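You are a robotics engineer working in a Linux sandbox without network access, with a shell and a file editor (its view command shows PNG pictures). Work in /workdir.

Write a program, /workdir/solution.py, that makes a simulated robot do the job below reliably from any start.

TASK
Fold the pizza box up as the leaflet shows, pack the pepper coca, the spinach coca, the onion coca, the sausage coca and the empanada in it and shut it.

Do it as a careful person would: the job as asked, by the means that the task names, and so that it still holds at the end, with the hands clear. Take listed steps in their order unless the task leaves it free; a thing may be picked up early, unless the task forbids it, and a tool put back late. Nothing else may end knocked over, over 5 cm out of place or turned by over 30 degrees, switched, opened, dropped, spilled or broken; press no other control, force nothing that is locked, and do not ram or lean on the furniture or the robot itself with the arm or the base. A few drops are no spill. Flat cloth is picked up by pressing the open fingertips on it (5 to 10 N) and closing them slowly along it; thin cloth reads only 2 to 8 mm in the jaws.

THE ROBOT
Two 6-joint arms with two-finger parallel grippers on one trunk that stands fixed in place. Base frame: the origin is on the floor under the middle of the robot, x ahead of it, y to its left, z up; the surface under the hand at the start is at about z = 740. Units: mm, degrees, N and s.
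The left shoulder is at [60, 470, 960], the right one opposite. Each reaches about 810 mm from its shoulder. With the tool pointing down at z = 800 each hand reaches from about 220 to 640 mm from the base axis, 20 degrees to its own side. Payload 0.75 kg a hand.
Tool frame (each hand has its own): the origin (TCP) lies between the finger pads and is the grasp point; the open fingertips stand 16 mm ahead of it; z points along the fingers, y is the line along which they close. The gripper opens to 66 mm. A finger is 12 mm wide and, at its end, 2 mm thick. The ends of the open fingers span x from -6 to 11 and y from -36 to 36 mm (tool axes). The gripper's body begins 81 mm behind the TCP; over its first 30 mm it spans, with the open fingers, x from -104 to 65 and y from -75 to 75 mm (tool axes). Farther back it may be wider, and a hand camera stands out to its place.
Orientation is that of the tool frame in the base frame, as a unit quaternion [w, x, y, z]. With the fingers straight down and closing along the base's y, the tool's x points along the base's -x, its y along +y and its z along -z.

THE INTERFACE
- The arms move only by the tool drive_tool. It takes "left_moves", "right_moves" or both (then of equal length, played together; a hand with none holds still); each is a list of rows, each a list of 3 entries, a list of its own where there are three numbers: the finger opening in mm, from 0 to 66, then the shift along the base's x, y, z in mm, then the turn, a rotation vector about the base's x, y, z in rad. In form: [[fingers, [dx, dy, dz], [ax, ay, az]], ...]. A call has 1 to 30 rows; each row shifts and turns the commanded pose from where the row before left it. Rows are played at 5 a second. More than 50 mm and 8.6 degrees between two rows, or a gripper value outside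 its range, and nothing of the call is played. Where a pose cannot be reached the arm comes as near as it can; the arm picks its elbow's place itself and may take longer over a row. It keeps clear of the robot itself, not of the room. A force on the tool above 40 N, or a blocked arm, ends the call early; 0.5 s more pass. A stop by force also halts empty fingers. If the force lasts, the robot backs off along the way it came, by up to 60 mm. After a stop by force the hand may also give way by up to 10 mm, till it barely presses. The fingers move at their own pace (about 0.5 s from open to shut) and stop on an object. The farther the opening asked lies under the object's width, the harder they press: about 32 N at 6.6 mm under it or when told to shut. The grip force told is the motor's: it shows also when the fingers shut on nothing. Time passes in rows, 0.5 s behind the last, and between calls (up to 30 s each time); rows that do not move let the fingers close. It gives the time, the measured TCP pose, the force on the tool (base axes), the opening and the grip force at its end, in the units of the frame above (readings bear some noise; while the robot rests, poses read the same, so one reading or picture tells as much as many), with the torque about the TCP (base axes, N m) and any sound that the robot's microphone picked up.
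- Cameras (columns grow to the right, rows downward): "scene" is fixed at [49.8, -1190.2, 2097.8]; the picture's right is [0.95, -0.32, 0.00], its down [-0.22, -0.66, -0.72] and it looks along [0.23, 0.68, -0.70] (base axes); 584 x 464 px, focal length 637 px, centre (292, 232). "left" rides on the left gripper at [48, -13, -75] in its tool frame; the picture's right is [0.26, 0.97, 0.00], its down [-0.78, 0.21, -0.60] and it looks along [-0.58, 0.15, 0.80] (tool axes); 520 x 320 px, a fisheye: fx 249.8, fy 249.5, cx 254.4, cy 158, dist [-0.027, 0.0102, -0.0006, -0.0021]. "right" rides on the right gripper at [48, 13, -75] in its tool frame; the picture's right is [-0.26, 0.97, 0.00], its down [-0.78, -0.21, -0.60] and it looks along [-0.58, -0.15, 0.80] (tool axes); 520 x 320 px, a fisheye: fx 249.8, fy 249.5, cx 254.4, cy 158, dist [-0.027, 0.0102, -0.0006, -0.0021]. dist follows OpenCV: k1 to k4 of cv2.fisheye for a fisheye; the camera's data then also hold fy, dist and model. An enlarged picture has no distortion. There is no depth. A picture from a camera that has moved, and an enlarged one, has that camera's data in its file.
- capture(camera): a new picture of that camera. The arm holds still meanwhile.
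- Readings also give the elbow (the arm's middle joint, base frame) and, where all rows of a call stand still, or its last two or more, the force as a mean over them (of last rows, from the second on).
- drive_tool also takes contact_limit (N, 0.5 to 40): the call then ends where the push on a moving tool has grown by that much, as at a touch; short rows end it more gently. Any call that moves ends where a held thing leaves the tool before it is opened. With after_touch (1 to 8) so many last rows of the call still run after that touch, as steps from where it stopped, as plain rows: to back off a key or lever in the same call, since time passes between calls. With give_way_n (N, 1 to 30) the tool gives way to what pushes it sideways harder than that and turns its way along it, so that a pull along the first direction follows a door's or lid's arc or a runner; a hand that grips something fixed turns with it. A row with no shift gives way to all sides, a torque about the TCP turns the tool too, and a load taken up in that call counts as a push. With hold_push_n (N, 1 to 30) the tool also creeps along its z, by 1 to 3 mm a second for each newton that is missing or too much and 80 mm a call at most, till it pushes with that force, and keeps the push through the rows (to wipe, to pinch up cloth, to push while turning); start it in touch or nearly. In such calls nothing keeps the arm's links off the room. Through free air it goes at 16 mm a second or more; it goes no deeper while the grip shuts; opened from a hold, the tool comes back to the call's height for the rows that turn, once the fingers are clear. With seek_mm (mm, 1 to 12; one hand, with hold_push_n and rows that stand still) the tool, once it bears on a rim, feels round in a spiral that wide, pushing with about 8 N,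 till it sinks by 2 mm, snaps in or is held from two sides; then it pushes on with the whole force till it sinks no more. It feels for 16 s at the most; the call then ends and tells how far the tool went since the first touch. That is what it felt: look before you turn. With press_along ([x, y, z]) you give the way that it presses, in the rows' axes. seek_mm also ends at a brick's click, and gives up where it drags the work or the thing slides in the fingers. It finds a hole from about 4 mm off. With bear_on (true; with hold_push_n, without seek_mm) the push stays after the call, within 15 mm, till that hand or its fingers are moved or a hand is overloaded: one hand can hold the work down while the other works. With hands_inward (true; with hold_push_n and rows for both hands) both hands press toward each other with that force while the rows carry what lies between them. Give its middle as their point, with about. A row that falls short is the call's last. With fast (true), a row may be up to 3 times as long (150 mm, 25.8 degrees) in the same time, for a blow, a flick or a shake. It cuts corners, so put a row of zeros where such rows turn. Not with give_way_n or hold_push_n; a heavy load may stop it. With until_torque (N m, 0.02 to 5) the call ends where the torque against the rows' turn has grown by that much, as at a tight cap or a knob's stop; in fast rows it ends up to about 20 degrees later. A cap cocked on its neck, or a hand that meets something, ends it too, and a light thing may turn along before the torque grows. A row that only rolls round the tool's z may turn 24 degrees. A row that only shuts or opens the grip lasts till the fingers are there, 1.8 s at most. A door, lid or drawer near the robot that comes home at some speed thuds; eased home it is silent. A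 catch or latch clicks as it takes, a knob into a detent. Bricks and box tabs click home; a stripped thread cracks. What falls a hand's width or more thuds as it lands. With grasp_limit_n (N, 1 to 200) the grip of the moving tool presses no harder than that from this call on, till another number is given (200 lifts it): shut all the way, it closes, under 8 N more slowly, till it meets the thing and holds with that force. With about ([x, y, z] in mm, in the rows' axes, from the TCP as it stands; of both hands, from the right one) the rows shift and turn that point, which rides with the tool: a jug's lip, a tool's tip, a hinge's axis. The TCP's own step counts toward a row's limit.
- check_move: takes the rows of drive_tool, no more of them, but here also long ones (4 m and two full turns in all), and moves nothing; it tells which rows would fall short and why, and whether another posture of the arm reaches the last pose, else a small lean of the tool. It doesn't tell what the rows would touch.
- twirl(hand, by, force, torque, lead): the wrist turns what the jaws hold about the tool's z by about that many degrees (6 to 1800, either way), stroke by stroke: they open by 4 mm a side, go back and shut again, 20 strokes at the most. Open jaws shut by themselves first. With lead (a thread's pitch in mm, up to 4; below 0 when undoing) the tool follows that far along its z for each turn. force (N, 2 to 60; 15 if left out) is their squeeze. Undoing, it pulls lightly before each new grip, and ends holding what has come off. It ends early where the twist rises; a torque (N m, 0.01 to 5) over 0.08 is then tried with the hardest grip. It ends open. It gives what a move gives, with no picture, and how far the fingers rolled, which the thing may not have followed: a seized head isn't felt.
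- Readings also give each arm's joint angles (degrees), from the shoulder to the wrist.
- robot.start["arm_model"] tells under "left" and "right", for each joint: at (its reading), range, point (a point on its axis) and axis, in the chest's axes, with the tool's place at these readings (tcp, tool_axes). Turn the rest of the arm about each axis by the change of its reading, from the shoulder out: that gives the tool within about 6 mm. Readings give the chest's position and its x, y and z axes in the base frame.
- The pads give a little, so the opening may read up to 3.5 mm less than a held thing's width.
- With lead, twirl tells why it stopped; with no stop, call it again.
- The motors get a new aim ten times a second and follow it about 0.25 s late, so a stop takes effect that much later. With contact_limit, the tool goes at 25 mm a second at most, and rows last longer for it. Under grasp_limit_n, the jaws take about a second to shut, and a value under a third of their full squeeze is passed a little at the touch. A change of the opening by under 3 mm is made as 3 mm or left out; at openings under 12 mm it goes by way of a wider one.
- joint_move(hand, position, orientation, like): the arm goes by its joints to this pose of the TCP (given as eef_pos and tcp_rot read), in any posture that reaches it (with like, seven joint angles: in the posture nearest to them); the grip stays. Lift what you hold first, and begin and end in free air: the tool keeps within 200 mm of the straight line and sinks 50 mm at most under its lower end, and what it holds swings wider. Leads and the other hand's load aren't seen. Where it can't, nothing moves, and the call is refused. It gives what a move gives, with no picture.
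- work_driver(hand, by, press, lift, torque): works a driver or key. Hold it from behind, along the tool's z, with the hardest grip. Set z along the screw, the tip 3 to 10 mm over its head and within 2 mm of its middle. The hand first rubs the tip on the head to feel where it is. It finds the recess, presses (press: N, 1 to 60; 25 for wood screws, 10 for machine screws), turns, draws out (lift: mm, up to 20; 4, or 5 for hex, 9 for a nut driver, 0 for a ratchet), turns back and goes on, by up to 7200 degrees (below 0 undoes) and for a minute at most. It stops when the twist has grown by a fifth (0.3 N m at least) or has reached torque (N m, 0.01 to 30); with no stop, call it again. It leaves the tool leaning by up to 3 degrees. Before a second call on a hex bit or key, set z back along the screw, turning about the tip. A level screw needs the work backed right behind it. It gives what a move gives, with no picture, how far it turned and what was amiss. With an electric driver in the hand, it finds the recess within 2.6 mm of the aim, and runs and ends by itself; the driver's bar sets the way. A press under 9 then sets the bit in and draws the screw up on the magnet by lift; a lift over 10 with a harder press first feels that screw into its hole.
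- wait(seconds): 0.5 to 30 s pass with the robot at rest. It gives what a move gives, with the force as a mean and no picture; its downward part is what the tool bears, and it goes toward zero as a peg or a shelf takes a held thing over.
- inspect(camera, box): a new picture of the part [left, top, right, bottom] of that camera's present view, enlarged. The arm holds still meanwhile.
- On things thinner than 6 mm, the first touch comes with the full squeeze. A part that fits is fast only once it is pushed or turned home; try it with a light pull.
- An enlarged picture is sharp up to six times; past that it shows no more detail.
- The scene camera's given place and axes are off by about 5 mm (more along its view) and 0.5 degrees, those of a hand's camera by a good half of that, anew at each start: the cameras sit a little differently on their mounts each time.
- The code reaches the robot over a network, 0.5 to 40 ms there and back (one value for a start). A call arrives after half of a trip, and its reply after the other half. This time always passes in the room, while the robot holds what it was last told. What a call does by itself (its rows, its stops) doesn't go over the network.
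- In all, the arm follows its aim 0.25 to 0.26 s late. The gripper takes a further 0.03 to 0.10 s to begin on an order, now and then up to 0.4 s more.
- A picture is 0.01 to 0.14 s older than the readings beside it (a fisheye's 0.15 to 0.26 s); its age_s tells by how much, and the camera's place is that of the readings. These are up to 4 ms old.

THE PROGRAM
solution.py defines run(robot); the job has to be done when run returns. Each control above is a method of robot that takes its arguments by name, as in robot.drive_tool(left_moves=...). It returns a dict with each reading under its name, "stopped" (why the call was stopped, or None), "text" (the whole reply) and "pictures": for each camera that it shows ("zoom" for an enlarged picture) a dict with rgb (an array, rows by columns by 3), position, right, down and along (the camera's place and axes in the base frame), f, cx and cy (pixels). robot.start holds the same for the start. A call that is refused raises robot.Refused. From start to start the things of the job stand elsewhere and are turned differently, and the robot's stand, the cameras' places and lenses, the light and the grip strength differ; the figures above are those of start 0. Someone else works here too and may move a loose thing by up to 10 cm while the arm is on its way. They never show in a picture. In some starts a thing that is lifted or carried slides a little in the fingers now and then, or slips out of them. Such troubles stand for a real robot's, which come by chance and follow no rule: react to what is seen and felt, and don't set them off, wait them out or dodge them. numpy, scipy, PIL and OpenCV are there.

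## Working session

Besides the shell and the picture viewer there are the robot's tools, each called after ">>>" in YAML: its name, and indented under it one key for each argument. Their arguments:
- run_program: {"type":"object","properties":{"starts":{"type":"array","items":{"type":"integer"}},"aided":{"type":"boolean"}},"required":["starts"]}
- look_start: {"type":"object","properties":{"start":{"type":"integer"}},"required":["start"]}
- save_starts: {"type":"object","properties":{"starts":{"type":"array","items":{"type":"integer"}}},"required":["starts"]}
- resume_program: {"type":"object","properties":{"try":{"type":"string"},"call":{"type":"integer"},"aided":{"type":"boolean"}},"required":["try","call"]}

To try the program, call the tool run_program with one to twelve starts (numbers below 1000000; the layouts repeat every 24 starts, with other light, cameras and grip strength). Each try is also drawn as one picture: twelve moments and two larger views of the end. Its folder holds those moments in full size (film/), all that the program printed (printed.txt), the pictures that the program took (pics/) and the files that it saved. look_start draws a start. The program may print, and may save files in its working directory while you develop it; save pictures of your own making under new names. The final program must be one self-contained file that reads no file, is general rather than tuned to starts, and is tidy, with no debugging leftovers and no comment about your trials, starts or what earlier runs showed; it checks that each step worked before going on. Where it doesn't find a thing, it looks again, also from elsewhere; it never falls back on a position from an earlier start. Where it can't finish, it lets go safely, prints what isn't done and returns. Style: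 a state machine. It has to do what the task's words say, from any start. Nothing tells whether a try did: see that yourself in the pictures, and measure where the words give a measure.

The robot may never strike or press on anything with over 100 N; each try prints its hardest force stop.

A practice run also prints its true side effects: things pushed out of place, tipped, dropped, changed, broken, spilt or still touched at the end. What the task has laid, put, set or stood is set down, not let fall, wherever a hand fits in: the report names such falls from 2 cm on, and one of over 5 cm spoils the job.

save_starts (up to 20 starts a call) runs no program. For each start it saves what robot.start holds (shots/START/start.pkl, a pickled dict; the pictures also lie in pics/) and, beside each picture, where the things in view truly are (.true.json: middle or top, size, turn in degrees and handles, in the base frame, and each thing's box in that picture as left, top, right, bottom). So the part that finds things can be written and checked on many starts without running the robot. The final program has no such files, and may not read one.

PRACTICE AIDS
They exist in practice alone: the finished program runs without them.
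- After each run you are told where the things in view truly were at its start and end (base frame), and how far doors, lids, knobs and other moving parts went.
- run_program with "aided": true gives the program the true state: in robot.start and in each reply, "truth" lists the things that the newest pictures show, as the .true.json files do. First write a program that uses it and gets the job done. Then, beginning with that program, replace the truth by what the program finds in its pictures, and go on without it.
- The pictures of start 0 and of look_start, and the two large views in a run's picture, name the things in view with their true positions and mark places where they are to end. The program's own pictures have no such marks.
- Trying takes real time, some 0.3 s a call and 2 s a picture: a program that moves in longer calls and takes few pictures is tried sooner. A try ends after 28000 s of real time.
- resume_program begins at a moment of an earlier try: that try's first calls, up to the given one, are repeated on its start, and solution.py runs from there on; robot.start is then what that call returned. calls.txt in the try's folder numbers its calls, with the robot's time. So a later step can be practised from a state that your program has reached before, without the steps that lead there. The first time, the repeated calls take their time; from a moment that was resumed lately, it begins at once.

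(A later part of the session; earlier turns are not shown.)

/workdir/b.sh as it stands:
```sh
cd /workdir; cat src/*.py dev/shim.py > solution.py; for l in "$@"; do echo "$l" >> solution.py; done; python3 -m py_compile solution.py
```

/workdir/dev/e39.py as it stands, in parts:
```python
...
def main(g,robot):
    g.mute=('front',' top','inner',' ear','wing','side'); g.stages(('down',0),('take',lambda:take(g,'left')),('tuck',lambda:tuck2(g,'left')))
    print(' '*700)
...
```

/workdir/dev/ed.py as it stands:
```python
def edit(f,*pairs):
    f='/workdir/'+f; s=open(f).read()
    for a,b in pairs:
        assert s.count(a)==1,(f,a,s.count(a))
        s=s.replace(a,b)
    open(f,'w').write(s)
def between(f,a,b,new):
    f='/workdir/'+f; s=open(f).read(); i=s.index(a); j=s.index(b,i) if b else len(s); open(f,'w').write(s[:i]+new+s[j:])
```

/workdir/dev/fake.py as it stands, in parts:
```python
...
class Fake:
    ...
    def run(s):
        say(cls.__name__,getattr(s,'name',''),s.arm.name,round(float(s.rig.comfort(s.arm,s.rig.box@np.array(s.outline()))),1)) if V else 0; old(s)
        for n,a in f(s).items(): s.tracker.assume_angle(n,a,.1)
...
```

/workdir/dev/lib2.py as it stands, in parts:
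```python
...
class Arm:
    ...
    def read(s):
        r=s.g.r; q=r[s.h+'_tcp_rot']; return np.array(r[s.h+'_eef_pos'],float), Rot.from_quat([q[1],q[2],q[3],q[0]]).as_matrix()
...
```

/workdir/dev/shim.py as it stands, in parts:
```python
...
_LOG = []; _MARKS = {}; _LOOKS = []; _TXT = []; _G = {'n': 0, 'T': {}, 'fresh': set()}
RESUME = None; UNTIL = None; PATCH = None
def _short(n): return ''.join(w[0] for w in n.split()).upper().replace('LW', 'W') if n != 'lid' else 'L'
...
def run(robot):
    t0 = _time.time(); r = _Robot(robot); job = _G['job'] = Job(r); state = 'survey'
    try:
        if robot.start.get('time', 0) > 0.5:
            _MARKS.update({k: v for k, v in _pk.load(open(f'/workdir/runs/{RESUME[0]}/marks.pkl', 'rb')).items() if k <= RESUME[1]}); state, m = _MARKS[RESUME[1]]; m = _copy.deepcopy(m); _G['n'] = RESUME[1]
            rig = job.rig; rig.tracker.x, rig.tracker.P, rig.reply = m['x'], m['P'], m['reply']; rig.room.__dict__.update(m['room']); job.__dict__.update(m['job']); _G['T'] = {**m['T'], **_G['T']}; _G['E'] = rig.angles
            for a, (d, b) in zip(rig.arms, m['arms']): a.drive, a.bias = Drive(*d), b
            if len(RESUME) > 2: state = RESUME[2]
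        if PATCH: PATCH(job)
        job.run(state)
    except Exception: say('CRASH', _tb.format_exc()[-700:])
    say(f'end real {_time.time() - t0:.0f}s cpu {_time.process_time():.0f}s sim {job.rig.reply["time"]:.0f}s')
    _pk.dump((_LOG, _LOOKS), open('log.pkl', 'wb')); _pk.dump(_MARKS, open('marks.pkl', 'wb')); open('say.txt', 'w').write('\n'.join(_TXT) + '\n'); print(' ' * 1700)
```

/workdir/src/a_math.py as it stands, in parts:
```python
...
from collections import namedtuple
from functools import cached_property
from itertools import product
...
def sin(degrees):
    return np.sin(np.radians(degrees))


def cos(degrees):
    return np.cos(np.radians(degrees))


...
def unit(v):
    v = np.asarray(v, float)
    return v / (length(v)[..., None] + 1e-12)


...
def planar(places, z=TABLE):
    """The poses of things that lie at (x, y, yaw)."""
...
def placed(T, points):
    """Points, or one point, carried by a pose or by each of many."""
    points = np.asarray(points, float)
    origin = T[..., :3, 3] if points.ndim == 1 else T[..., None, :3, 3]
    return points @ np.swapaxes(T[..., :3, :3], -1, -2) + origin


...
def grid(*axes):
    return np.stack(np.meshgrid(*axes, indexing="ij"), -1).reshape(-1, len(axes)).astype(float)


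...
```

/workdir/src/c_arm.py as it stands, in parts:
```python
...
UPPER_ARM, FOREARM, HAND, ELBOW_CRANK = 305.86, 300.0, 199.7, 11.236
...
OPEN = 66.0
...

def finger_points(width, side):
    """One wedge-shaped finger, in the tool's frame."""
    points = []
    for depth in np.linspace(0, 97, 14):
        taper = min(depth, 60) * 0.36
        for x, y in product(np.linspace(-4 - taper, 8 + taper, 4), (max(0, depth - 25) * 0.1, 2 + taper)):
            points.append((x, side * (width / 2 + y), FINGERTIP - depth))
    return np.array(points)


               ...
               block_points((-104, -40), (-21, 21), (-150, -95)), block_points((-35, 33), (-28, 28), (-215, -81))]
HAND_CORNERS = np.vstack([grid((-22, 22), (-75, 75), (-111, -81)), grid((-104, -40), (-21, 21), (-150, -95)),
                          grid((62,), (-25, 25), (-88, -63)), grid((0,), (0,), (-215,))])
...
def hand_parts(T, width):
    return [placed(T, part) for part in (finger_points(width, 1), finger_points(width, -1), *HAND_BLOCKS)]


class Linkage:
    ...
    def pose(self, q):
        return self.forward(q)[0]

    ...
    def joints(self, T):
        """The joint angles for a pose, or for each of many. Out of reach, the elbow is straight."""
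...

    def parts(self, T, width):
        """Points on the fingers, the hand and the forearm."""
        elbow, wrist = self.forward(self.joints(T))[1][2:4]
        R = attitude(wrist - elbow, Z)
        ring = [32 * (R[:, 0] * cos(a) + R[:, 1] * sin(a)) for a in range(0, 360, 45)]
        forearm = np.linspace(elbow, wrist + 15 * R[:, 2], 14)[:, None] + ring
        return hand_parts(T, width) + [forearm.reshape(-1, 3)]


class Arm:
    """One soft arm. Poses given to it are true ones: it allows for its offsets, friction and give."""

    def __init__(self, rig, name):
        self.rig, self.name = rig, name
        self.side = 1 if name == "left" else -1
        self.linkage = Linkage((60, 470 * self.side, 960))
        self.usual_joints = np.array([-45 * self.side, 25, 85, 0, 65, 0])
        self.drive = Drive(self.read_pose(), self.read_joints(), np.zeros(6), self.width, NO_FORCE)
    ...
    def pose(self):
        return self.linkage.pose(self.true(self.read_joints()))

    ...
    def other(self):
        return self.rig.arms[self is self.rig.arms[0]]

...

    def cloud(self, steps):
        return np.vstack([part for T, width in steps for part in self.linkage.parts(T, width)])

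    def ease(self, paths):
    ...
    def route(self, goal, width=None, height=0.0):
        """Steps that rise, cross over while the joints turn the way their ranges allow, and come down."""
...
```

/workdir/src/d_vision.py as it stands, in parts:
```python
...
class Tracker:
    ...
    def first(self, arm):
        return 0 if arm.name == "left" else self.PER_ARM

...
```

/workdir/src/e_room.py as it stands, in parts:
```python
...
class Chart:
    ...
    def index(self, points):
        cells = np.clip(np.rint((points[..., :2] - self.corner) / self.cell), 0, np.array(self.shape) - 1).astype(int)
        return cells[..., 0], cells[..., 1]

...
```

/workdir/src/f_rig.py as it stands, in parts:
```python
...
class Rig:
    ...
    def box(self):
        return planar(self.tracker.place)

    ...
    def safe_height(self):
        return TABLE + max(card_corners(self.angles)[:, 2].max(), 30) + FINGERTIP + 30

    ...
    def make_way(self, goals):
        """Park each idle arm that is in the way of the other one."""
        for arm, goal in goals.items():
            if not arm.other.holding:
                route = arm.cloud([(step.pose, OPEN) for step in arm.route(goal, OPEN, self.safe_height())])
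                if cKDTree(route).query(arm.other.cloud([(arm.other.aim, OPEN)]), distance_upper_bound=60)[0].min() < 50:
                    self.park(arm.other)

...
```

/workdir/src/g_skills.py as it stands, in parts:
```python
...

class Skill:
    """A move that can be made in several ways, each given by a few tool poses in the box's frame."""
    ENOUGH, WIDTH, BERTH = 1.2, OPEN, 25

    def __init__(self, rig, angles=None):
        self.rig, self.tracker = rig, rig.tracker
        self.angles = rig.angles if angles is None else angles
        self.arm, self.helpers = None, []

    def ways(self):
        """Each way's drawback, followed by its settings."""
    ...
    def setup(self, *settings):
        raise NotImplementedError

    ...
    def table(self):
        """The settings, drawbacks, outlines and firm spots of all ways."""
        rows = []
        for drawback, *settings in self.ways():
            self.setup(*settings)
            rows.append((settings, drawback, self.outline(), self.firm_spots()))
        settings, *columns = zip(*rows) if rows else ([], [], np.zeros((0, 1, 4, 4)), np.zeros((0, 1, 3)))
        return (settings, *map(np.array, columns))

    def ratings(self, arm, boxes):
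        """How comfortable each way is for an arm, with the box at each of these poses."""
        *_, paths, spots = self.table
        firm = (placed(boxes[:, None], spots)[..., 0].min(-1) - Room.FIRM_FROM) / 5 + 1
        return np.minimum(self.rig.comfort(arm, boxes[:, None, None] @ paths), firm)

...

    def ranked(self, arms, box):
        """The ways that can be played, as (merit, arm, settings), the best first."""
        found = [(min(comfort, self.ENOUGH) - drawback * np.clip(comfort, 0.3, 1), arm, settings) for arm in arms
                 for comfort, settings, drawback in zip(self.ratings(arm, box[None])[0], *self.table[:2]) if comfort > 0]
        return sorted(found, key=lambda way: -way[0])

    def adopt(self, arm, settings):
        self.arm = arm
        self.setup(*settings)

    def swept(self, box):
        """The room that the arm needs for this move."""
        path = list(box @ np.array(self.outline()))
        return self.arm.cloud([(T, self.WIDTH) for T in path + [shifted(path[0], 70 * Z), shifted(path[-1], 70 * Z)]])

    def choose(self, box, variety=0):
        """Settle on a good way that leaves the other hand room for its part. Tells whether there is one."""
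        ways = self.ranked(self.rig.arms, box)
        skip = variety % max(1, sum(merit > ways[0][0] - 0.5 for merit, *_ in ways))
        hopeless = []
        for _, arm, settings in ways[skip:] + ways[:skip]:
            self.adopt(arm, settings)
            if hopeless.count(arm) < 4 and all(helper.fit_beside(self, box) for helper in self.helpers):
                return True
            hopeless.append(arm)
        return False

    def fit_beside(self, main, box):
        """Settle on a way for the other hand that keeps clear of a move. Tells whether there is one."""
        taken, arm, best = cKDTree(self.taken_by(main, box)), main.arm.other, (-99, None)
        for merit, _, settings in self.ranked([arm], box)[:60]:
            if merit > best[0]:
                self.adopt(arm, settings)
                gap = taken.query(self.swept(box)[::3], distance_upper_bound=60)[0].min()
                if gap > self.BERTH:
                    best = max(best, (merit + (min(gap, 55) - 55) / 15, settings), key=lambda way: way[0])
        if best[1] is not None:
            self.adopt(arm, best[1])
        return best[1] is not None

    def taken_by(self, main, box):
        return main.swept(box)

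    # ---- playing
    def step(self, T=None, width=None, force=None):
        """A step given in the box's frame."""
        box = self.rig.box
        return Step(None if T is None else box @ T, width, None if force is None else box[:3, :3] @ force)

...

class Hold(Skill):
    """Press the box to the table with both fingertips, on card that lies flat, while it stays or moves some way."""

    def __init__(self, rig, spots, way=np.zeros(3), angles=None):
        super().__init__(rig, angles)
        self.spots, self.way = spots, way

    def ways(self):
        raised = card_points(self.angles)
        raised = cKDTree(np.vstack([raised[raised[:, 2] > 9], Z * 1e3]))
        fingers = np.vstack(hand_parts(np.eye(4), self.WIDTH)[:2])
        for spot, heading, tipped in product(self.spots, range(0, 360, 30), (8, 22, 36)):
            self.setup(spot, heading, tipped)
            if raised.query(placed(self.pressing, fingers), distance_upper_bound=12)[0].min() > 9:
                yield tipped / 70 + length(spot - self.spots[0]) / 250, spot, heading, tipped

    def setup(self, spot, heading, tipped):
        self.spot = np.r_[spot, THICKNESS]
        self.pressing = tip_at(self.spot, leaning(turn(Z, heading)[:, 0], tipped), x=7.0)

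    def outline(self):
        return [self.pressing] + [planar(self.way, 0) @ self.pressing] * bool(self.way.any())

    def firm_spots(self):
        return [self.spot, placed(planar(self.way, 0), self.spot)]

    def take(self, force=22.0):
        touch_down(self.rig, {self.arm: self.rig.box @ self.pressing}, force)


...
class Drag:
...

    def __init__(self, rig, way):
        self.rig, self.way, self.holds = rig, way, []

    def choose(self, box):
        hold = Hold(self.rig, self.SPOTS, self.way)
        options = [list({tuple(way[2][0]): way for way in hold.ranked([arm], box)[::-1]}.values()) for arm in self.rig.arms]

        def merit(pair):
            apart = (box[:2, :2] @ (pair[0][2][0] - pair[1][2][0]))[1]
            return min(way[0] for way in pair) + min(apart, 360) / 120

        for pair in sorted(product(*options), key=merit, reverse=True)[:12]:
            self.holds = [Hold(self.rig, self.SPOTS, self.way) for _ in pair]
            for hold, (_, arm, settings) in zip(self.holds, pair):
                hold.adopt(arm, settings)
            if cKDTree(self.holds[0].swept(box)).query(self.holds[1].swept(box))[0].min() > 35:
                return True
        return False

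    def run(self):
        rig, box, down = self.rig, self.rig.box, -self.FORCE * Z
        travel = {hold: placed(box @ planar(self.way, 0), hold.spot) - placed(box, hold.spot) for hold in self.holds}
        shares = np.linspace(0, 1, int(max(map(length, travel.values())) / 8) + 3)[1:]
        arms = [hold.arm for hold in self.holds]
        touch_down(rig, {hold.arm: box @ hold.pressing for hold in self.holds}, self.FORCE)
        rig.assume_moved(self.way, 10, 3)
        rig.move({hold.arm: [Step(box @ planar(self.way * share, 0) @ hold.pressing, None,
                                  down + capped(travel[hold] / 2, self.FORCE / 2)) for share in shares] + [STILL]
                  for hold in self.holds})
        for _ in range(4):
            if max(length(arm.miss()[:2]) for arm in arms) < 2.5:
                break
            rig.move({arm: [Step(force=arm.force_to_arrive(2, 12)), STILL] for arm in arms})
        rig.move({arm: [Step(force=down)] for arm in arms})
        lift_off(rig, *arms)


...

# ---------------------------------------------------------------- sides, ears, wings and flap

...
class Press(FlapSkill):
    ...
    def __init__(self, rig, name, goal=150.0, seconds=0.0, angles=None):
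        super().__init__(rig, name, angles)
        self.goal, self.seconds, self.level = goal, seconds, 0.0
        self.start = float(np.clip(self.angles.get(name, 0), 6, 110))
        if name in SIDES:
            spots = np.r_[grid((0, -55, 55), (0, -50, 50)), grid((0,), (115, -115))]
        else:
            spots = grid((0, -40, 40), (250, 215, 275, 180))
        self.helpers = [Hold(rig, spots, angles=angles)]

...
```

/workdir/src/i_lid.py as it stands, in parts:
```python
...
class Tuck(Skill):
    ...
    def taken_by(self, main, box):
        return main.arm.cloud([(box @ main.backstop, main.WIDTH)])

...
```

```bash
cd /workdir; cat > /tmp/e.py <<'E'
exec(open('/workdir/dev/ed.py').read())
edit('src/a_math.py',("from functools import cached_property","from functools import cached_property, lru_cache"))
edit('src/c_arm.py',("def finger_points(width, side):","@lru_cache\ndef finger_points(width, side):"))
between('src/c_arm.py',"    def parts(self, T, width):","class Arm:",'''    def parts(self, T, width):
        """Points on the fingers, the hand and the forearm, for a pose or for each of many."""
        q = self.joints(T)
        heading, tilt = planar(q[..., :1] * Z)[..., :3, :3], q[..., 1:2] + ELBOW_CRANK
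        elbow = self.shoulder + UPPER_ARM * (heading[..., 0] * sin(tilt) + Z * cos(tilt))
        along = unit(placed(T, -HAND * Z) - elbow)
        axes = np.stack([along, heading[..., 1], np.cross(along, heading[..., 1])], -2)
        return hand_parts(T, width) + [elbow[..., None, :] + FOREARM_POINTS @ axes]


''')
edit('src/c_arm.py',("HAND_CORNERS = ","FOREARM_POINTS = np.array([(along, 32 * cos(a), 32 * sin(a)) for along in range(0, 320, 24) for a in range(0, 360, 45)])\nHAND_CORNERS = "),
('''    def cloud(self, steps):
        return np.vstack([part for T, width in steps for part in self.linkage.parts(T, width)])
''','''    def cloud(self, paths, width=OPEN):
        """The room that the arm takes along a path of poses, or along each of many."""
        points = np.concatenate(self.linkage.parts(np.asarray(paths), width), -2)
        return points.reshape(points.shape[:-3] + (-1, 3))
'''))
edit('src/f_rig.py',("arm.cloud([(step.pose, OPEN) for step in arm.route(goal, OPEN, self.safe_height())])","arm.cloud([step.pose for step in arm.route(goal, OPEN, self.safe_height())])"),
("arm.other.cloud([(arm.other.aim, OPEN)])","arm.other.cloud([arm.other.aim])"))
edit('src/i_lid.py',("main.arm.cloud([(box @ main.backstop, main.WIDTH)])","main.arm.cloud([box @ main.backstop], main.WIDTH)"))
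between('src/g_skills.py',"    def ranked(self, arms, box):","    def taken_by(self, main, box):",'''    def ranked(self, arms, box):
        """The ways that can be played, the best first."""
        found = [Way(min(comfort, self.ENOUGH) - drawback * np.clip(comfort, 0.3, 1), arm, settings, box @ path) for arm in arms
                 for comfort, settings, drawback, path in zip(self.ratings(arm, box[None])[0], *self.table[:3]) if comfort > 0]
        return sorted(found, key=lambda way: -way.merit)

    def adopt(self, way):
        self.way, self.arm = way, way.arm
        self.setup(*way.settings)

    def swept(self, ways):
        """The room that an arm needs for each of its ways, coming and going included."""
        paths = np.array([way.path for way in ways])
        return ways[0].arm.cloud(np.concatenate([paths, pose(70 * Z) @ paths[:, [0, -1]]], 1), self.WIDTH)

    def choose(self, box, variety=0):
        """Settle on a good way that leaves the other hand room for its part. Tells whether there is one."""
        options = []
        for arm in self.rig.arms:
            ways = self.ranked([arm], box)
            for way in ways[:4] + ways[4::len(ways) // 8 + 1]:
                self.adopt(way)
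                parts = [helper.beside(self, box) for helper in self.helpers]
                if all(parts):
                    options.append((way.merit + sum(part.merit for part in parts) / 2, way, parts))
        options.sort(key=lambda option: -option[0])
        good = [option for option in options if option[0] > options[0][0] - 0.5]
        if good:
            _, way, parts = good[variety % len(good)]
            for skill, part in zip([self] + self.helpers, [way] + parts):
                skill.adopt(part)
        return bool(good)

    def beside(self, main, box):
        """The other hand's best way that keeps clear of a move, if there is one."""
        taken, ways, best = cKDTree(self.taken_by(main, box)), self.ranked([main.arm.other], box), None
        while ways and not (best and best.merit >= ways[0].merit):
            some, ways = ways[:40], ways[40:]
            for way, gap in zip(some, taken.query(self.swept(some)[:, ::3], distance_upper_bound=50)[0].min(1)):
                merit = way.merit + (min(gap, 50) - 50) / 15
                if gap > self.BERTH and not (best and best.merit >= merit):
                    best = way._replace(merit=merit)
        return best

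''')
edit('src/g_skills.py',("        return main.swept(box)\n","        return main.swept([main.way])[0]\n"),
("class Skill:","Way = namedtuple(\"Way\", \"merit arm settings path\")\n\n\nclass Skill:"),
("self.arm, self.helpers = None, []","self.way, self.arm, self.helpers = None, None, []"),
("ENOUGH, WIDTH, BERTH = 1.2, OPEN, 25","ENOUGH, WIDTH, BERTH = 1.2, OPEN, 20"),
("(8, 22, 36)","(8, 22, 36, 48)"),
("grid((0, -40, 40), (250, 215, 275, 180))","grid((0, -45, 45), (250, 215, 285, 180))"))
s=open('/workdir/src/g_skills.py').read()
i=s.index('class Hold('); j=s.index('# ---------------------------------------------------------------- sides')
t=s[i:j].replace('self.way','self.travel').replace('spots, way=np','spots, travel=np').replace('= spots, way','= spots, travel').replace('rig, way):','rig, travel):').replace('= rig, way, []','= rig, travel, []')
t=t.replace("        travel = {hold:","        slides = {hold:").replace('travel.values()','slides.values()').replace('travel[hold]','slides[hold]')
a=t.index('        options = [list({'); b=t.index('    def run(self):',a)
t=t[:a]+'''        options = [{tuple(way.settings[0]): way for way in hold.ranked([arm], box)[::-1]}.values() for arm in self.rig.arms]

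        def merit(pair):
            apart = (box[:2, :2] @ (pair[0].settings[0] - pair[1].settings[0]))[1]
            return min(way.merit for way in pair) + min(apart, 360) / 120

        for pair in sorted(product(*options), key=merit, reverse=True)[:12]:
            if cKDTree(hold.swept(pair[:1])[0]).query(hold.swept(pair[1:])[0])[0].min() > 35:
                self.holds = [Hold(self.rig, self.SPOTS, self.travel) for _ in pair]
                for hold, way in zip(self.holds, pair):
                    hold.adopt(way)
                return True
        return False

'''+t[b:]
open('/workdir/src/g_skills.py','w').write(s[:i]+t+s[j:])
E
python3 /tmp/e.py; sh b.sh; time python3 dev/fake.py 21 v 2>&1 | tail -32 | cut -c1-160
```

```text
86 fold_ears>fold_front 376 18 171 
86 Grip right side left 1.4
95 fold_front>fold_front 340 -20 188 
95 Front  left 1.0
114 fold_front>fold_front 340 -20 188 FW=90 WT=80 IW=99
114 fold_front>lock_front 340 -20 188 
114 PressTop  left 3.7
120 lock_front>fold_wings 340 -20 188 
120 Pry right lid wing right 2.0
130 fold_wings>fold_wings 340 -20 188 RW=17
130 Pry left lid wing right 0.4
141 fold_wings>fold_wings 340 -20 188 LW=17
141 Grip right side left 1.4
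148 fold_wings>fold_wings 390 40 180 
148 Press right lid wing right 0.5
161 fold_wings>fold_wings 390 40 180 RW=96
161 Press left lid wing right 3.7
173 fold_wings>fold_wings 390 40 180 LW=96
173 fold_wings>fold_flap 390 40 180 
173 Pry lid flap right 2.1
183 fold_flap>fold_flap 390 40 180 LF=17
183 Press lid flap right 1.7
193 fold_flap>fold_flap 390 40 180 LF=58
193 fold_flap>raise_lid 390 40 180 
193 RaiseLid right lid wing right 1.9
204 raise_lid>raise_lid 390 40 180 BW=24
204 raise_lid>shut 390 40 180 
204 Shut  right 1.3
235 shut>shut 390 40 180 BW=89 L=92 LF=70
235 shut>None 390 40 180 
235 end real 9s cpu 10s sim 378s
21
real	0m9.968s
user	0m9.518s
sys	0m0.445s
```

```bash
cd /workdir; time (seq 0 23 | OMP_NUM_THREADS=1 xargs -P2 -n1 python3 dev/fake.py | sort -n | sed 's/ end real//;s/cpu [0-9]*s//' | cut -c1-230)
```

```text
0 survey(442,134,179) sides(410,120,180) ears(350,160,180) front(370,120,188) 241 12s  sim 383s
1 survey(440,31,163) sides(380,40,165) front(440,40,158) wings(440,100,165) 242 16s  sim 401s
2 survey(450,30,180) sides(410,60,188) ears(350,20,180) wings(400,60,180) 242 13s  sim 404s
3 survey(367,-36,176) sides(390,-40,172) ears(340,-20,180) wings(410,20,172) wings(390,40,180) 249 16s  sim 430s
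4 survey(410,-22,173) ears(360,0,180) wings(390,40,180) 235 11s  sim 388s
5 survey(399,76,179) ears(350,20,180) wings(390,60,180) 236 11s  sim 380s
6 survey(412,163,148) sides(400,100,150) ears(370,180,172) wings(390,200,180) 244 16s  sim 431s
7 survey(412,125,153) sides(380,60,165) ears(340,0,180) wings(410,20,172) wings(410,60,180) 248 16s  sim 405s
8 survey(334,-25,140) ears(340,-20,180) wings(410,20,172) wings(390,40,180) 240 13s  sim 392s
9 survey(377,83,153) ears(360,160,172) wings(390,160,180) 236 14s  sim 392s
10 survey(420,111,172) ears(350,160,180) wings(350,160,188) 236 14s  sim 381s
11 survey(391,106,-160) ears(370,180,-180) wings(390,180,-180) 236 19s  sim 389s
12 survey(473,5,-166) sides(410,-20,-188) ears(350,-20,-180) front(380,-60,-210) wings(410,20,-188) wings(390,40,-180) 260 16s  sim 443s
13 survey(423,181,160) sides(410,120,180) ears(370,180,180) wings(390,160,180) 240 21s  sim 407s
14 survey(464,-64,12) sides(420,-100,0) ears(350,-160,0) wings(390,-160,0) 243 16s  sim 411s
15 survey(403,53,164) ears(340,0,180) wings(400,40,180) wings(400,60,180) 243 15s  sim 410s
16 survey(369,55,-162) ears(350,20,-180) wings(390,60,-180) 238 11s  sim 395s
17 survey(361,121,-178) sides(380,40,-195) wings(410,40,-188) wings(400,60,-180) 240 14s  sim 410s
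18 survey(440,131,161) sides(420,140,180) ears(350,160,180) front(410,140,172) 240 14s  sim 411s
19 survey(446,-45,168) ears(350,0,180) wings(410,20,172) wings(390,40,180) 244 15s  sim 413s
20 survey(333,103,-165) sides(350,140,-202) ears(340,160,-180) front(390,140,-180) 245 13s  sim 430s
21 survey(376,18,171) front(340,-20,188) wings(390,40,180) 235 9s  sim 378s
22 survey(345,-8,156) ears(360,0,180) wings(390,40,180) 233 10s  sim 374s
23 survey(289,52,-168) sides(380,40,-195) front(390,20,-195) wings(430,160,-195) 243 16s  sim 425s
real	3m7.985s
user	5m39.740s
sys	0m8.824s
```

```bash
cd /workdir; for r in $(ls -d runs/* | tail -30); do echo "$(basename $r) $(stat -c %y $r/calls.txt | cut -c12-19) $(wc -l < $r/calls.txt) $(grep -h 'end real' $r/say.txt 2>/dev/null)"; done | tail -14; python3 - <<'E'
import glob,os
from collections import Counter
print(Counter(r.split('/')[1].split('_')[0] for r in glob.glob('runs/*')).most_common(3))
E
```

```text
073_start21 00:00:00 670 
074_start21 00:00:00 672 
075_start21 00:00:00 700 
076_start21 00:00:00 695 
077_start21 00:00:00 676 
078_start21 00:00:00 682 
079_start21 00:00:00 696 
080_start0 00:00:00 20 20 end real 61s cpu 5s sim 38s
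080_start1 00:00:00 20 20 end real 56s cpu 5s sim 38s
080_start14 00:00:00 20 20 end real 57s cpu 5s sim 38s
080_start18 00:00:00 20 20 end real 64s cpu 5s sim 39s
080_start22 00:00:00 20 20 end real 60s cpu 5s sim 39s
080_start8 00:00:00 20 20 end real 64s cpu 5s sim 40s
081_start21 00:00:00 252 252 end real 940s cpu 65s sim 606s
[('080', 6), ('016', 2), ('010', 2)]
```

```bash
cd /workdir; sed -i "s/say(f'end real {_time.time() - t0:.0f}s/say(f'end {_time.strftime(\"%H:%M\")} real {_time.time() - t0:.0f}s/; s/^RESUME = None; UNTIL = None; PATCH = None/RESUME = None; UNTIL = None; PATCH = None; _T0 = _time.time()/" dev/shim.py; sh b.sh 'UNTIL=lambda job,state: _time.time()-_T0>1500'
```

```text
(no output)
```

>>> run_program:
  starts: [0,5,14,21]
  aided: true

```text
start 0: the program ran to its end; ended at 757 s after 303 calls; force stops 4, the hardest at 40 N; side effects: none; picture: runs/082_start0/film.png
truly, at the start (base frame, mm): pizza box middle [442.0, 134.0, 741.0], turned 179.0 degrees; pepper coca middle [365.0, 463.0, 760.0], turned -62.0 degrees; pizza box inside top [442.0, 132.0, 743.0], turned 179.0 degrees; spinach coca middle [437.0, 509.0, 760.0], turned -64.0 degrees; onion coca middle [509.0, 555.0, 760.0], turned -54.0 degrees; sausage coca middle [431.0, -427.0, 760.0], turned 23.0 degrees; empanada middle [398.0, -348.0, 760.0], turned 26.0 degrees; pizza box right lid wing middle [319.0, -96.0, 741.0], turned to 0.0 degrees (shut 90.0, open 0.0); pizza box right front ear middle [318.0, 255.0, 741.0], turned to -0.0 degrees (shut 90.0, open 0.0); pizza box right back ear middle [312.0, 21.0, 741.0], turned to 0.0 degrees (shut 90.0, open 0.0); pizza box wall top middle [445.0, 280.0, 741.0], turned to -0.0 degrees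 (shut 90.0, open 0.0); pizza box inner wall middle [446.0, 308.0, 741.0], turned to -0.0 degrees (shut 90.0, open 0.0); pizza box front wall middle [445.0, 251.0, 741.0], turned to -0.0 degrees (shut 90.0, open 0.0); pizza box lid middle [436.0, -95.0, 741.0], turned to 0.0 degrees (shut 90.0, open 0.0); pizza box back wall middle [439.0, 17.0, 741.0], turned to -0.0 degrees (shut 90.0, open 0.0); pizza box right side middle [314.0, 137.0, 741.0], turned to 0.0 degrees (shut 90.0, open 0.0)
truly, at the end (base frame, mm): pizza box middle [382.0, 183.0, 742.0], turned 166.0 degrees; pepper coca middle [365.0, 463.0, 760.0], turned -62.0 degrees; pizza box inside top [381.0, 181.0, 743.0], turned 166.0 degrees; spinach coca middle [437.0, 509.0, 760.0], turned -64.0 degrees; onion coca middle [509.0, 555.0, 760.0], turned -54.0 degrees; sausage coca middle [431.0, -427.0, 760.0], turned 23.0 degrees; empanada middle [398.0, -348.0, 760.0], turned 26.0 degrees; pizza box right side middle [287.0, 207.0, 767.0], turned to 97.2 degrees (shut 90.0, open 0.0); pizza box right front ear middle [294.0, 318.0, 769.0], turned to -44.7 degrees (shut 90.0, open 0.0); pizza box lid middle [325.0, -39.0, 741.0], turned to 0.0 degrees (shut 90.0, open 0.0); pizza box left back ear middle [469.0, 47.0, 769.0], turned to -40.8 degrees (shut 90.0, open 0.0); pizza box back wall middle [353.0, 69.0, 742.0], turned to -0.0 degrees (shut 90.0, open 0.0); pizza box right back ear middle [240.0, 107.0, 769.0], turned to -45.0 degrees (shut 90.0, open 0.0); pizza box left lid wing middle [437.0, -71.0, 742.0], turned to 0.2 degrees (shut 90.0, open 0.0); pizza box right lid wing middle [211.0, -13.0, 742.0], turned to 0.2 degrees (shut 90.0, open 0.0); pizza box lid flap middle [298.0, -143.0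, 742.0], turned to 0.1 degrees (shut 90.0, open 0.0)
truly, parts that move: pizza box right lid wing turns from 90 (shut) to 0 (open) degrees: 0 at the start, 0 to 0.2 on the way, 0.2 at the end; pizza box right front ear turns from 90 (shut) to 0 (open) degrees: -0 at the start, -78.2 to 0.3 on the way, -44.7 at the end; pizza box right back ear turns from 90 (shut) to 0 (open) degrees: 0 at the start, -78.6 to 1.2 on the way, -45 at the end; pizza box wall top turns from 90 (shut) to 0 (open) degrees: -0 at the start, -0.3 to 0.4 on the way, 0.3 at the end; pizza box inner wall turns from 90 (shut) to 0 (open) degrees: -0 at the start, -0.3 to -0 on the way, -0.1 at the end; pizza box front wall turns from 90 (shut) to 0 (open) degrees: -0 at the start, -0.3 to 1.1 on the way, -0 at the end; pizza box lid turns from 90 (shut) to 0 (open) degrees: 0 at the start, -0.1 to 0.3 on the way, 0 at the end; pizza box back wall turns from 90 (shut) to 0 (open) degrees: -0 at the start, -0.2 to 0.3 on the way, -0 at the end

start 5: the program ran to its end; ended at 509 s after 216 calls; force stops 6, the hardest at 48 N; side effects: none; picture: runs/082_start5/film.png
truly, at the start (base frame, mm): pizza box middle [399.0, 76.0, 741.0], turned 179.0 degrees; pepper coca middle [518.0, 530.0, 760.0], turned 172.0 degrees; pizza box inside top [399.0, 74.0, 743.0], turned 179.0 degrees; spinach coca middle [513.0, 445.0, 760.0], turned 171.0 degrees; onion coca middle [508.0, 360.0, 760.0], turned -179.0 degrees; sausage coca middle [500.0, -466.0, 760.0], turned -51.0 degrees; empanada middle [566.0, -413.0, 760.0], turned -48.0 degrees; pizza box wall top middle [403.0, 222.0, 741.0], turned to -0.0 degrees (shut 90.0, open 0.0); pizza box inner wall middle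 [404.0, 250.0, 741.0], turned to -0.0 degrees (shut 90.0, open 0.0); pizza box front wall middle [402.0, 193.0, 741.0], turned to -0.0 degrees (shut 90.0, open 0.0); pizza box right front ear middle [275.0, 197.0, 741.0], turned to -0.0 degrees (shut 90.0, open 0.0); pizza box right side middle [272.0, 79.0, 741.0], turned to 0.0 degrees (shut 90.0, open 0.0); pizza box left front ear middle [529.0, 190.0, 741.0], turned to -0.0 degrees (shut 90.0, open 0.0); pizza box right back ear middle [269.0, -38.0, 741.0], turned to 0.0 degrees (shut 90.0, open 0.0); pizza box left side middle [526.0, 73.0, 741.0], turned to 0.0 degrees (shut 90.0, open 0.0); pizza box right lid wing middle [276.0, -154.0, 741.0], turned to 0.0 degrees (shut 90.0, open 0.0)
truly, at the end (base frame, mm): pizza box middle [382.0, 49.0, 742.0], turned 166.0 degrees; pepper coca middle [518.0, 530.0, 760.0], turned 172.0 degrees; pizza box inside top [381.0, 48.0, 743.0], turned 166.0 degrees; spinach coca middle [513.0, 445.0, 760.0], turned 171.0 degrees; onion coca middle [508.0, 360.0, 760.0], turned -179.0 degrees; sausage coca middle [500.0, -466.0, 760.0], turned -51.0 degrees; empanada middle [566.0, -413.0, 760.0], turned -48.0 degrees; pizza box right side middle [284.0, 74.0, 767.0], turned to 91.3 degrees (shut 90.0, open 0.0); pizza box right front ear middle [335.0, 158.0, 766.0], turned to 79.0 degrees (shut 90.0, open 0.0); pizza box right back ear middle [243.0, -33.0, 767.0], turned to -27.4 degrees (shut 90.0, open 0.0); pizza box front wall middle [411.0, 163.0, 742.0], turned to 0.0 degrees (shut 90.0, open 0.0); pizza box left front ear middle [475.0, 122.0, 766.0], turned to 79.6 degrees (shut 90.0, open 0.0); pizza box left side middle [480.0, 24.0, 767.0], turned to 91.2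 degrees (shut 90.0, open 0.0); pizza box back wall middle [353.0, -65.0, 742.0], turned to -0.0 degrees (shut 90.0, open 0.0); pizza box wall top middle [418.0, 191.0, 742.0], turned to 0.9 degrees (shut 90.0, open 0.0); pizza box inner wall middle [425.0, 218.0, 742.0], turned to 0.1 degrees (shut 90.0, open 0.0)
truly, parts that move: pizza box wall top turns from 90 (shut) to 0 (open) degrees: -0 at the start, -0.2 to 1 on the way, 0.9 at the end; pizza box inner wall turns from 90 (shut) to 0 (open) degrees: -0 at the start, -0.1 to 0.2 on the way, 0.1 at the end; pizza box front wall turns from 90 (shut) to 0 (open) degrees: -0 at the start, -0.2 to 0.9 on the way, 0 at the end; pizza box right front ear turns from 90 (shut) to 0 (open) degrees: -0 at the start, -50.9 to 154.3 on the way, 79 at the end; pizza box right side turns from 90 (shut) to 0 (open) degrees: 0 at the start, 0 to 152.4 on the way, 91.3 at the end; pizza box left front ear turns from 90 (shut) to 0 (open) degrees: -0 at the start, -69.4 to 154.7 on the way, 79.6 at the end; pizza box right back ear turns from 90 (shut) to 0 (open) degrees: 0 at the start, -50.9 to 0.9 on the way, -27.4 at the end; pizza box left side turns from 90 (shut) to 0 (open) degrees: 0 at the start, 0 to 159.5 on the way, 91.2 at the end

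start 14: the program ran to its end; ended at 761 s after 309 calls; force stops 0; side effects: none; picture: runs/082_start14/film.png
truly, at the start (base frame, mm): pizza box middle [464.0, -64.0, 741.0], turned 12.0 degrees; pepper coca middle [549.0, 326.0, 760.0], turned -46.0 degrees; pizza box inside top [464.0, -62.0, 743.0], turned 12.0 degrees; spinach coca middle [605.0, 390.0, 760.0], turned -47.0 degrees; onion coca middle [660.0, 454.0, 760.0], turned -37.0 degrees; sausage coca middle [555.0, -469.0, 760.0], turned -70.0 degrees; empanada middle [635.0, -441.0, 760.0], turned -67.0 degrees; pizza box left front ear middle [365.0, -205.0, 741.0], turned to -0.0 degrees (shut 90.0, open 0.0); pizza box left side middle [340.0, -90.0, 741.0], turned to 0.0 degrees (shut 90.0, open 0.0); pizza box front wall middle [489.0, -178.0, 741.0], turned to -0.0 degrees (shut 90.0, open 0.0); pizza box wall top middle [495.0, -206.0, 741.0], turned to -0.0 degrees (shut 90.0, open 0.0); pizza box inner wall middle [501.0, -234.0, 741.0], turned to -0.0 degrees (shut 90.0, open 0.0); pizza box left lid wing middle [300.0, 139.0, 741.0], turned to 0.0 degrees (shut 90.0, open 0.0); pizza box left back ear middle [315.0, 24.0, 741.0], turned to 0.0 degrees (shut 90.0, open 0.0); pizza box lid middle [415.0, 161.0, 741.0], turned to 0.0 degrees (shut 90.0, open 0.0); pizza box right front ear middle [613.0, -151.0, 741.0], turned to -0.0 degrees (shut 90.0, open 0.0)
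truly, at the end (base frame, mm): pizza box middle [367.0, 6.0, 741.0], turned -1.0 degrees; pepper coca middle [550.0, 328.0, 760.0], turned -46.0 degrees; pizza box inside top [367.0, 7.0, 743.0], turned -1.0 degrees; spinach coca middle [606.0, 392.0, 760.0], turned -47.0 degrees; onion coca middle [662.0, 456.0, 760.0], turned -37.0 degrees; sausage coca middle [555.0, -469.0, 760.0], turned -70.0 degrees; empanada middle [635.0, -441.0, 760.0], turned -67.0 degrees; pizza box left back ear middle [294.0, 91.0, 768.0], turned to 97.6 degrees (shut 90.0, open 0.0); pizza box inner wall middle [366.0, -98.0, 802.0], turned to 63.2 degrees (shut 90.0, open 0.0); pizza box left side middle [264.0, 7.0, 767.0], turned to 87.7 degrees (shut 90.0, open 0.0); pizza box wall top middle [365.0, -118.0, 785.0], turned to 32.7 degrees (shut 90.0, open 0.0); pizza box left front ear middle [292.0, -84.0, 768.0], turned to 85.5 degrees (shut 90.0, open 0.0); pizza box front wall middle [366.0, -102.0, 761.0], turned to 51.0 degrees (shut 90.0, open 0.0); pizza box left lid wing middle [253.0, 240.0, 742.0], turned to 0.5 degrees (shut 90.0, open 0.0); pizza box back wall middle [368.0, 123.0, 742.0], turned to 0.0 degrees (shut 90.0, open 0.0); pizza box right back ear middle [440.0, 90.0, 766.0], turned to 97.0 degrees (shut 90.0, open 0.0)
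truly, parts that move: pizza box left front ear turns from 90 (shut) to 0 (open) degrees: -0 at the start, -27.9 to 154.5 on the way, 85.5 at the end; pizza box left side turns from 90 (shut) to 0 (open) degrees: 0 at the start, 0 to 146.7 on the way, 87.7 at the end; pizza box front wall turns from 90 (shut) to 0 (open) degrees: -0 at the start, -1.9 to 90.3 on the way, 51 at the end; pizza box wall top turns from 90 (shut) to 0 (open) degrees: -0 at the start, -0.4 to 71.7 on the way, 32.7 at the end; pizza box inner wall turns from 90 (shut) to 0 (open) degrees: -0 at the start, -0.2 to 116.6 on the way, 63.2 at the end; pizza box left lid wing turns from 90 (shut) to 0 (open) degrees: 0 at the start, 0 to 0.8 on the way, 0.5 at the end; pizza box left back ear turns from 90 (shut) to 0 (open) degrees: 0 at the start, -27.9 to 163.6 on the way, 97.6 at the end; pizza box lid turns from 90 (shut) to 0 (open) degrees: 0 at the start, -0.4 to 0.9 on the way, -0.1 at the end

start 21: the program ran to its end; ended at 578 s after 227 calls; force stops 6, the hardest at 50 N; side effects: none; picture: runs/082_start21/film.png
truly, at the start (base frame, mm): pizza box middle [376.0, 18.0, 741.0], turned 171.0 degrees; pepper coca middle [400.0, 286.0, 760.0], turned -65.0 degrees; pizza box inside top [376.0, 17.0, 743.0], turned 171.0 degrees; spinach coca middle [473.0, 328.0, 760.0], turned -66.0 degrees; onion coca middle [547.0, 371.0, 760.0], turned -56.0 degrees; sausage coca middle [445.0, -457.0, 760.0], turned 99.0 degrees; empanada middle [361.0, -470.0, 760.0], turned 102.0 degrees; pizza box back wall middle [359.0, -98.0, 741.0], turned to -0.0 degrees (shut 90.0, open 0.0); pizza box lid middle [342.0, -208.0, 741.0], turned to 0.0 degrees (shut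 90.0, open 0.0); pizza box right back ear middle [233.0, -78.0, 741.0], turned to 0.0 degrees (shut 90.0, open 0.0); pizza box right lid wing middle [226.0, -194.0, 741.0], turned to 0.0 degrees (shut 90.0, open 0.0); pizza box right front ear middle [268.0, 153.0, 741.0], turned to -0.0 degrees (shut 90.0, open 0.0); pizza box left back ear middle [485.0, -116.0, 741.0], turned to 0.0 degrees (shut 90.0, open 0.0); pizza box left lid wing middle [458.0, -229.0, 741.0], turned to 0.0 degrees (shut 90.0, open 0.0); pizza box front wall middle [394.0, 134.0, 741.0], turned to -0.0 degrees (shut 90.0, open 0.0); pizza box wall top middle [398.0, 163.0, 741.0], turned to -0.0 degrees (shut 90.0, open 0.0)
truly, at the end (base frame, mm): pizza box middle [398.0, 5.0, 742.0], turned 150.0 degrees; pepper coca middle [411.0, 313.0, 760.0], turned -68.0 degrees; pizza box inside top [397.0, 3.0, 743.0], turned 150.0 degrees; spinach coca middle [486.0, 351.0, 760.0], turned -69.0 degrees; onion coca middle [562.0, 389.0, 760.0], turned -60.0 degrees; sausage coca middle [445.0, -457.0, 760.0], turned 99.0 degrees; empanada middle [361.0, -470.0, 760.0], turned 102.0 degrees; pizza box right back ear middle [243.0, -39.0, 767.0], turned to -25.1 degrees (shut 90.0, open 0.0); pizza box right side middle [310.0, 54.0, 767.0], turned to 90.8 degrees (shut 90.0, open 0.0); pizza box right lid wing middle [181.0, -140.0, 742.0], turned to 0.3 degrees (shut 90.0, open 0.0); pizza box lid middle [284.0, -195.0, 741.0], turned to 0.0 degrees (shut 90.0, open 0.0); pizza box right front ear middle [381.0, 122.0, 767.0], turned to 79.3 degrees (shut 90.0, open 0.0); pizza box back wall middle [340.0, -98.0, 742.0], turned to -0.1 degrees (shut 90.0, open 0.0); pizza box left back ear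 middle [442.0, -151.0, 767.0], turned to -29.2 degrees (shut 90.0, open 0.0); pizza box lid flap middle [231.0, -288.0, 742.0], turned to 0.3 degrees (shut 90.0, open 0.0); pizza box left lid wing middle [385.0, -256.0, 742.0], turned to 0.3 degrees (shut 90.0, open 0.0)
truly, parts that move: pizza box back wall turns from 90 (shut) to 0 (open) degrees: -0 at the start, -0.5 to 0.9 on the way, -0.1 at the end; pizza box lid turns from 90 (shut) to 0 (open) degrees: 0 at the start, -0.1 to 0.4 on the way, 0 at the end; pizza box right back ear turns from 90 (shut) to 0 (open) degrees: 0 at the start, -47.4 to 0.1 on the way, -25.1 at the end; pizza box right lid wing turns from 90 (shut) to 0 (open) degrees: 0 at the start, 0 to 0.4 on the way, 0.3 at the end; pizza box right front ear turns from 90 (shut) to 0 (open) degrees: -0 at the start, -47.4 to 154.3 on the way, 79.3 at the end; pizza box left back ear turns from 90 (shut) to 0 (open) degrees: 0 at the start, -54.4 to 0.1 on the way, -29.2 at the end; pizza box left lid wing turns from 90 (shut) to 0 (open) degrees: 0 at the start, 0 to 0.3 on the way, 0.3 at the end; pizza box front wall turns from 90 (shut) to 0 (open) degrees: -0 at the start, -1 to 0.8 on the way, 0.2 at the end
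```

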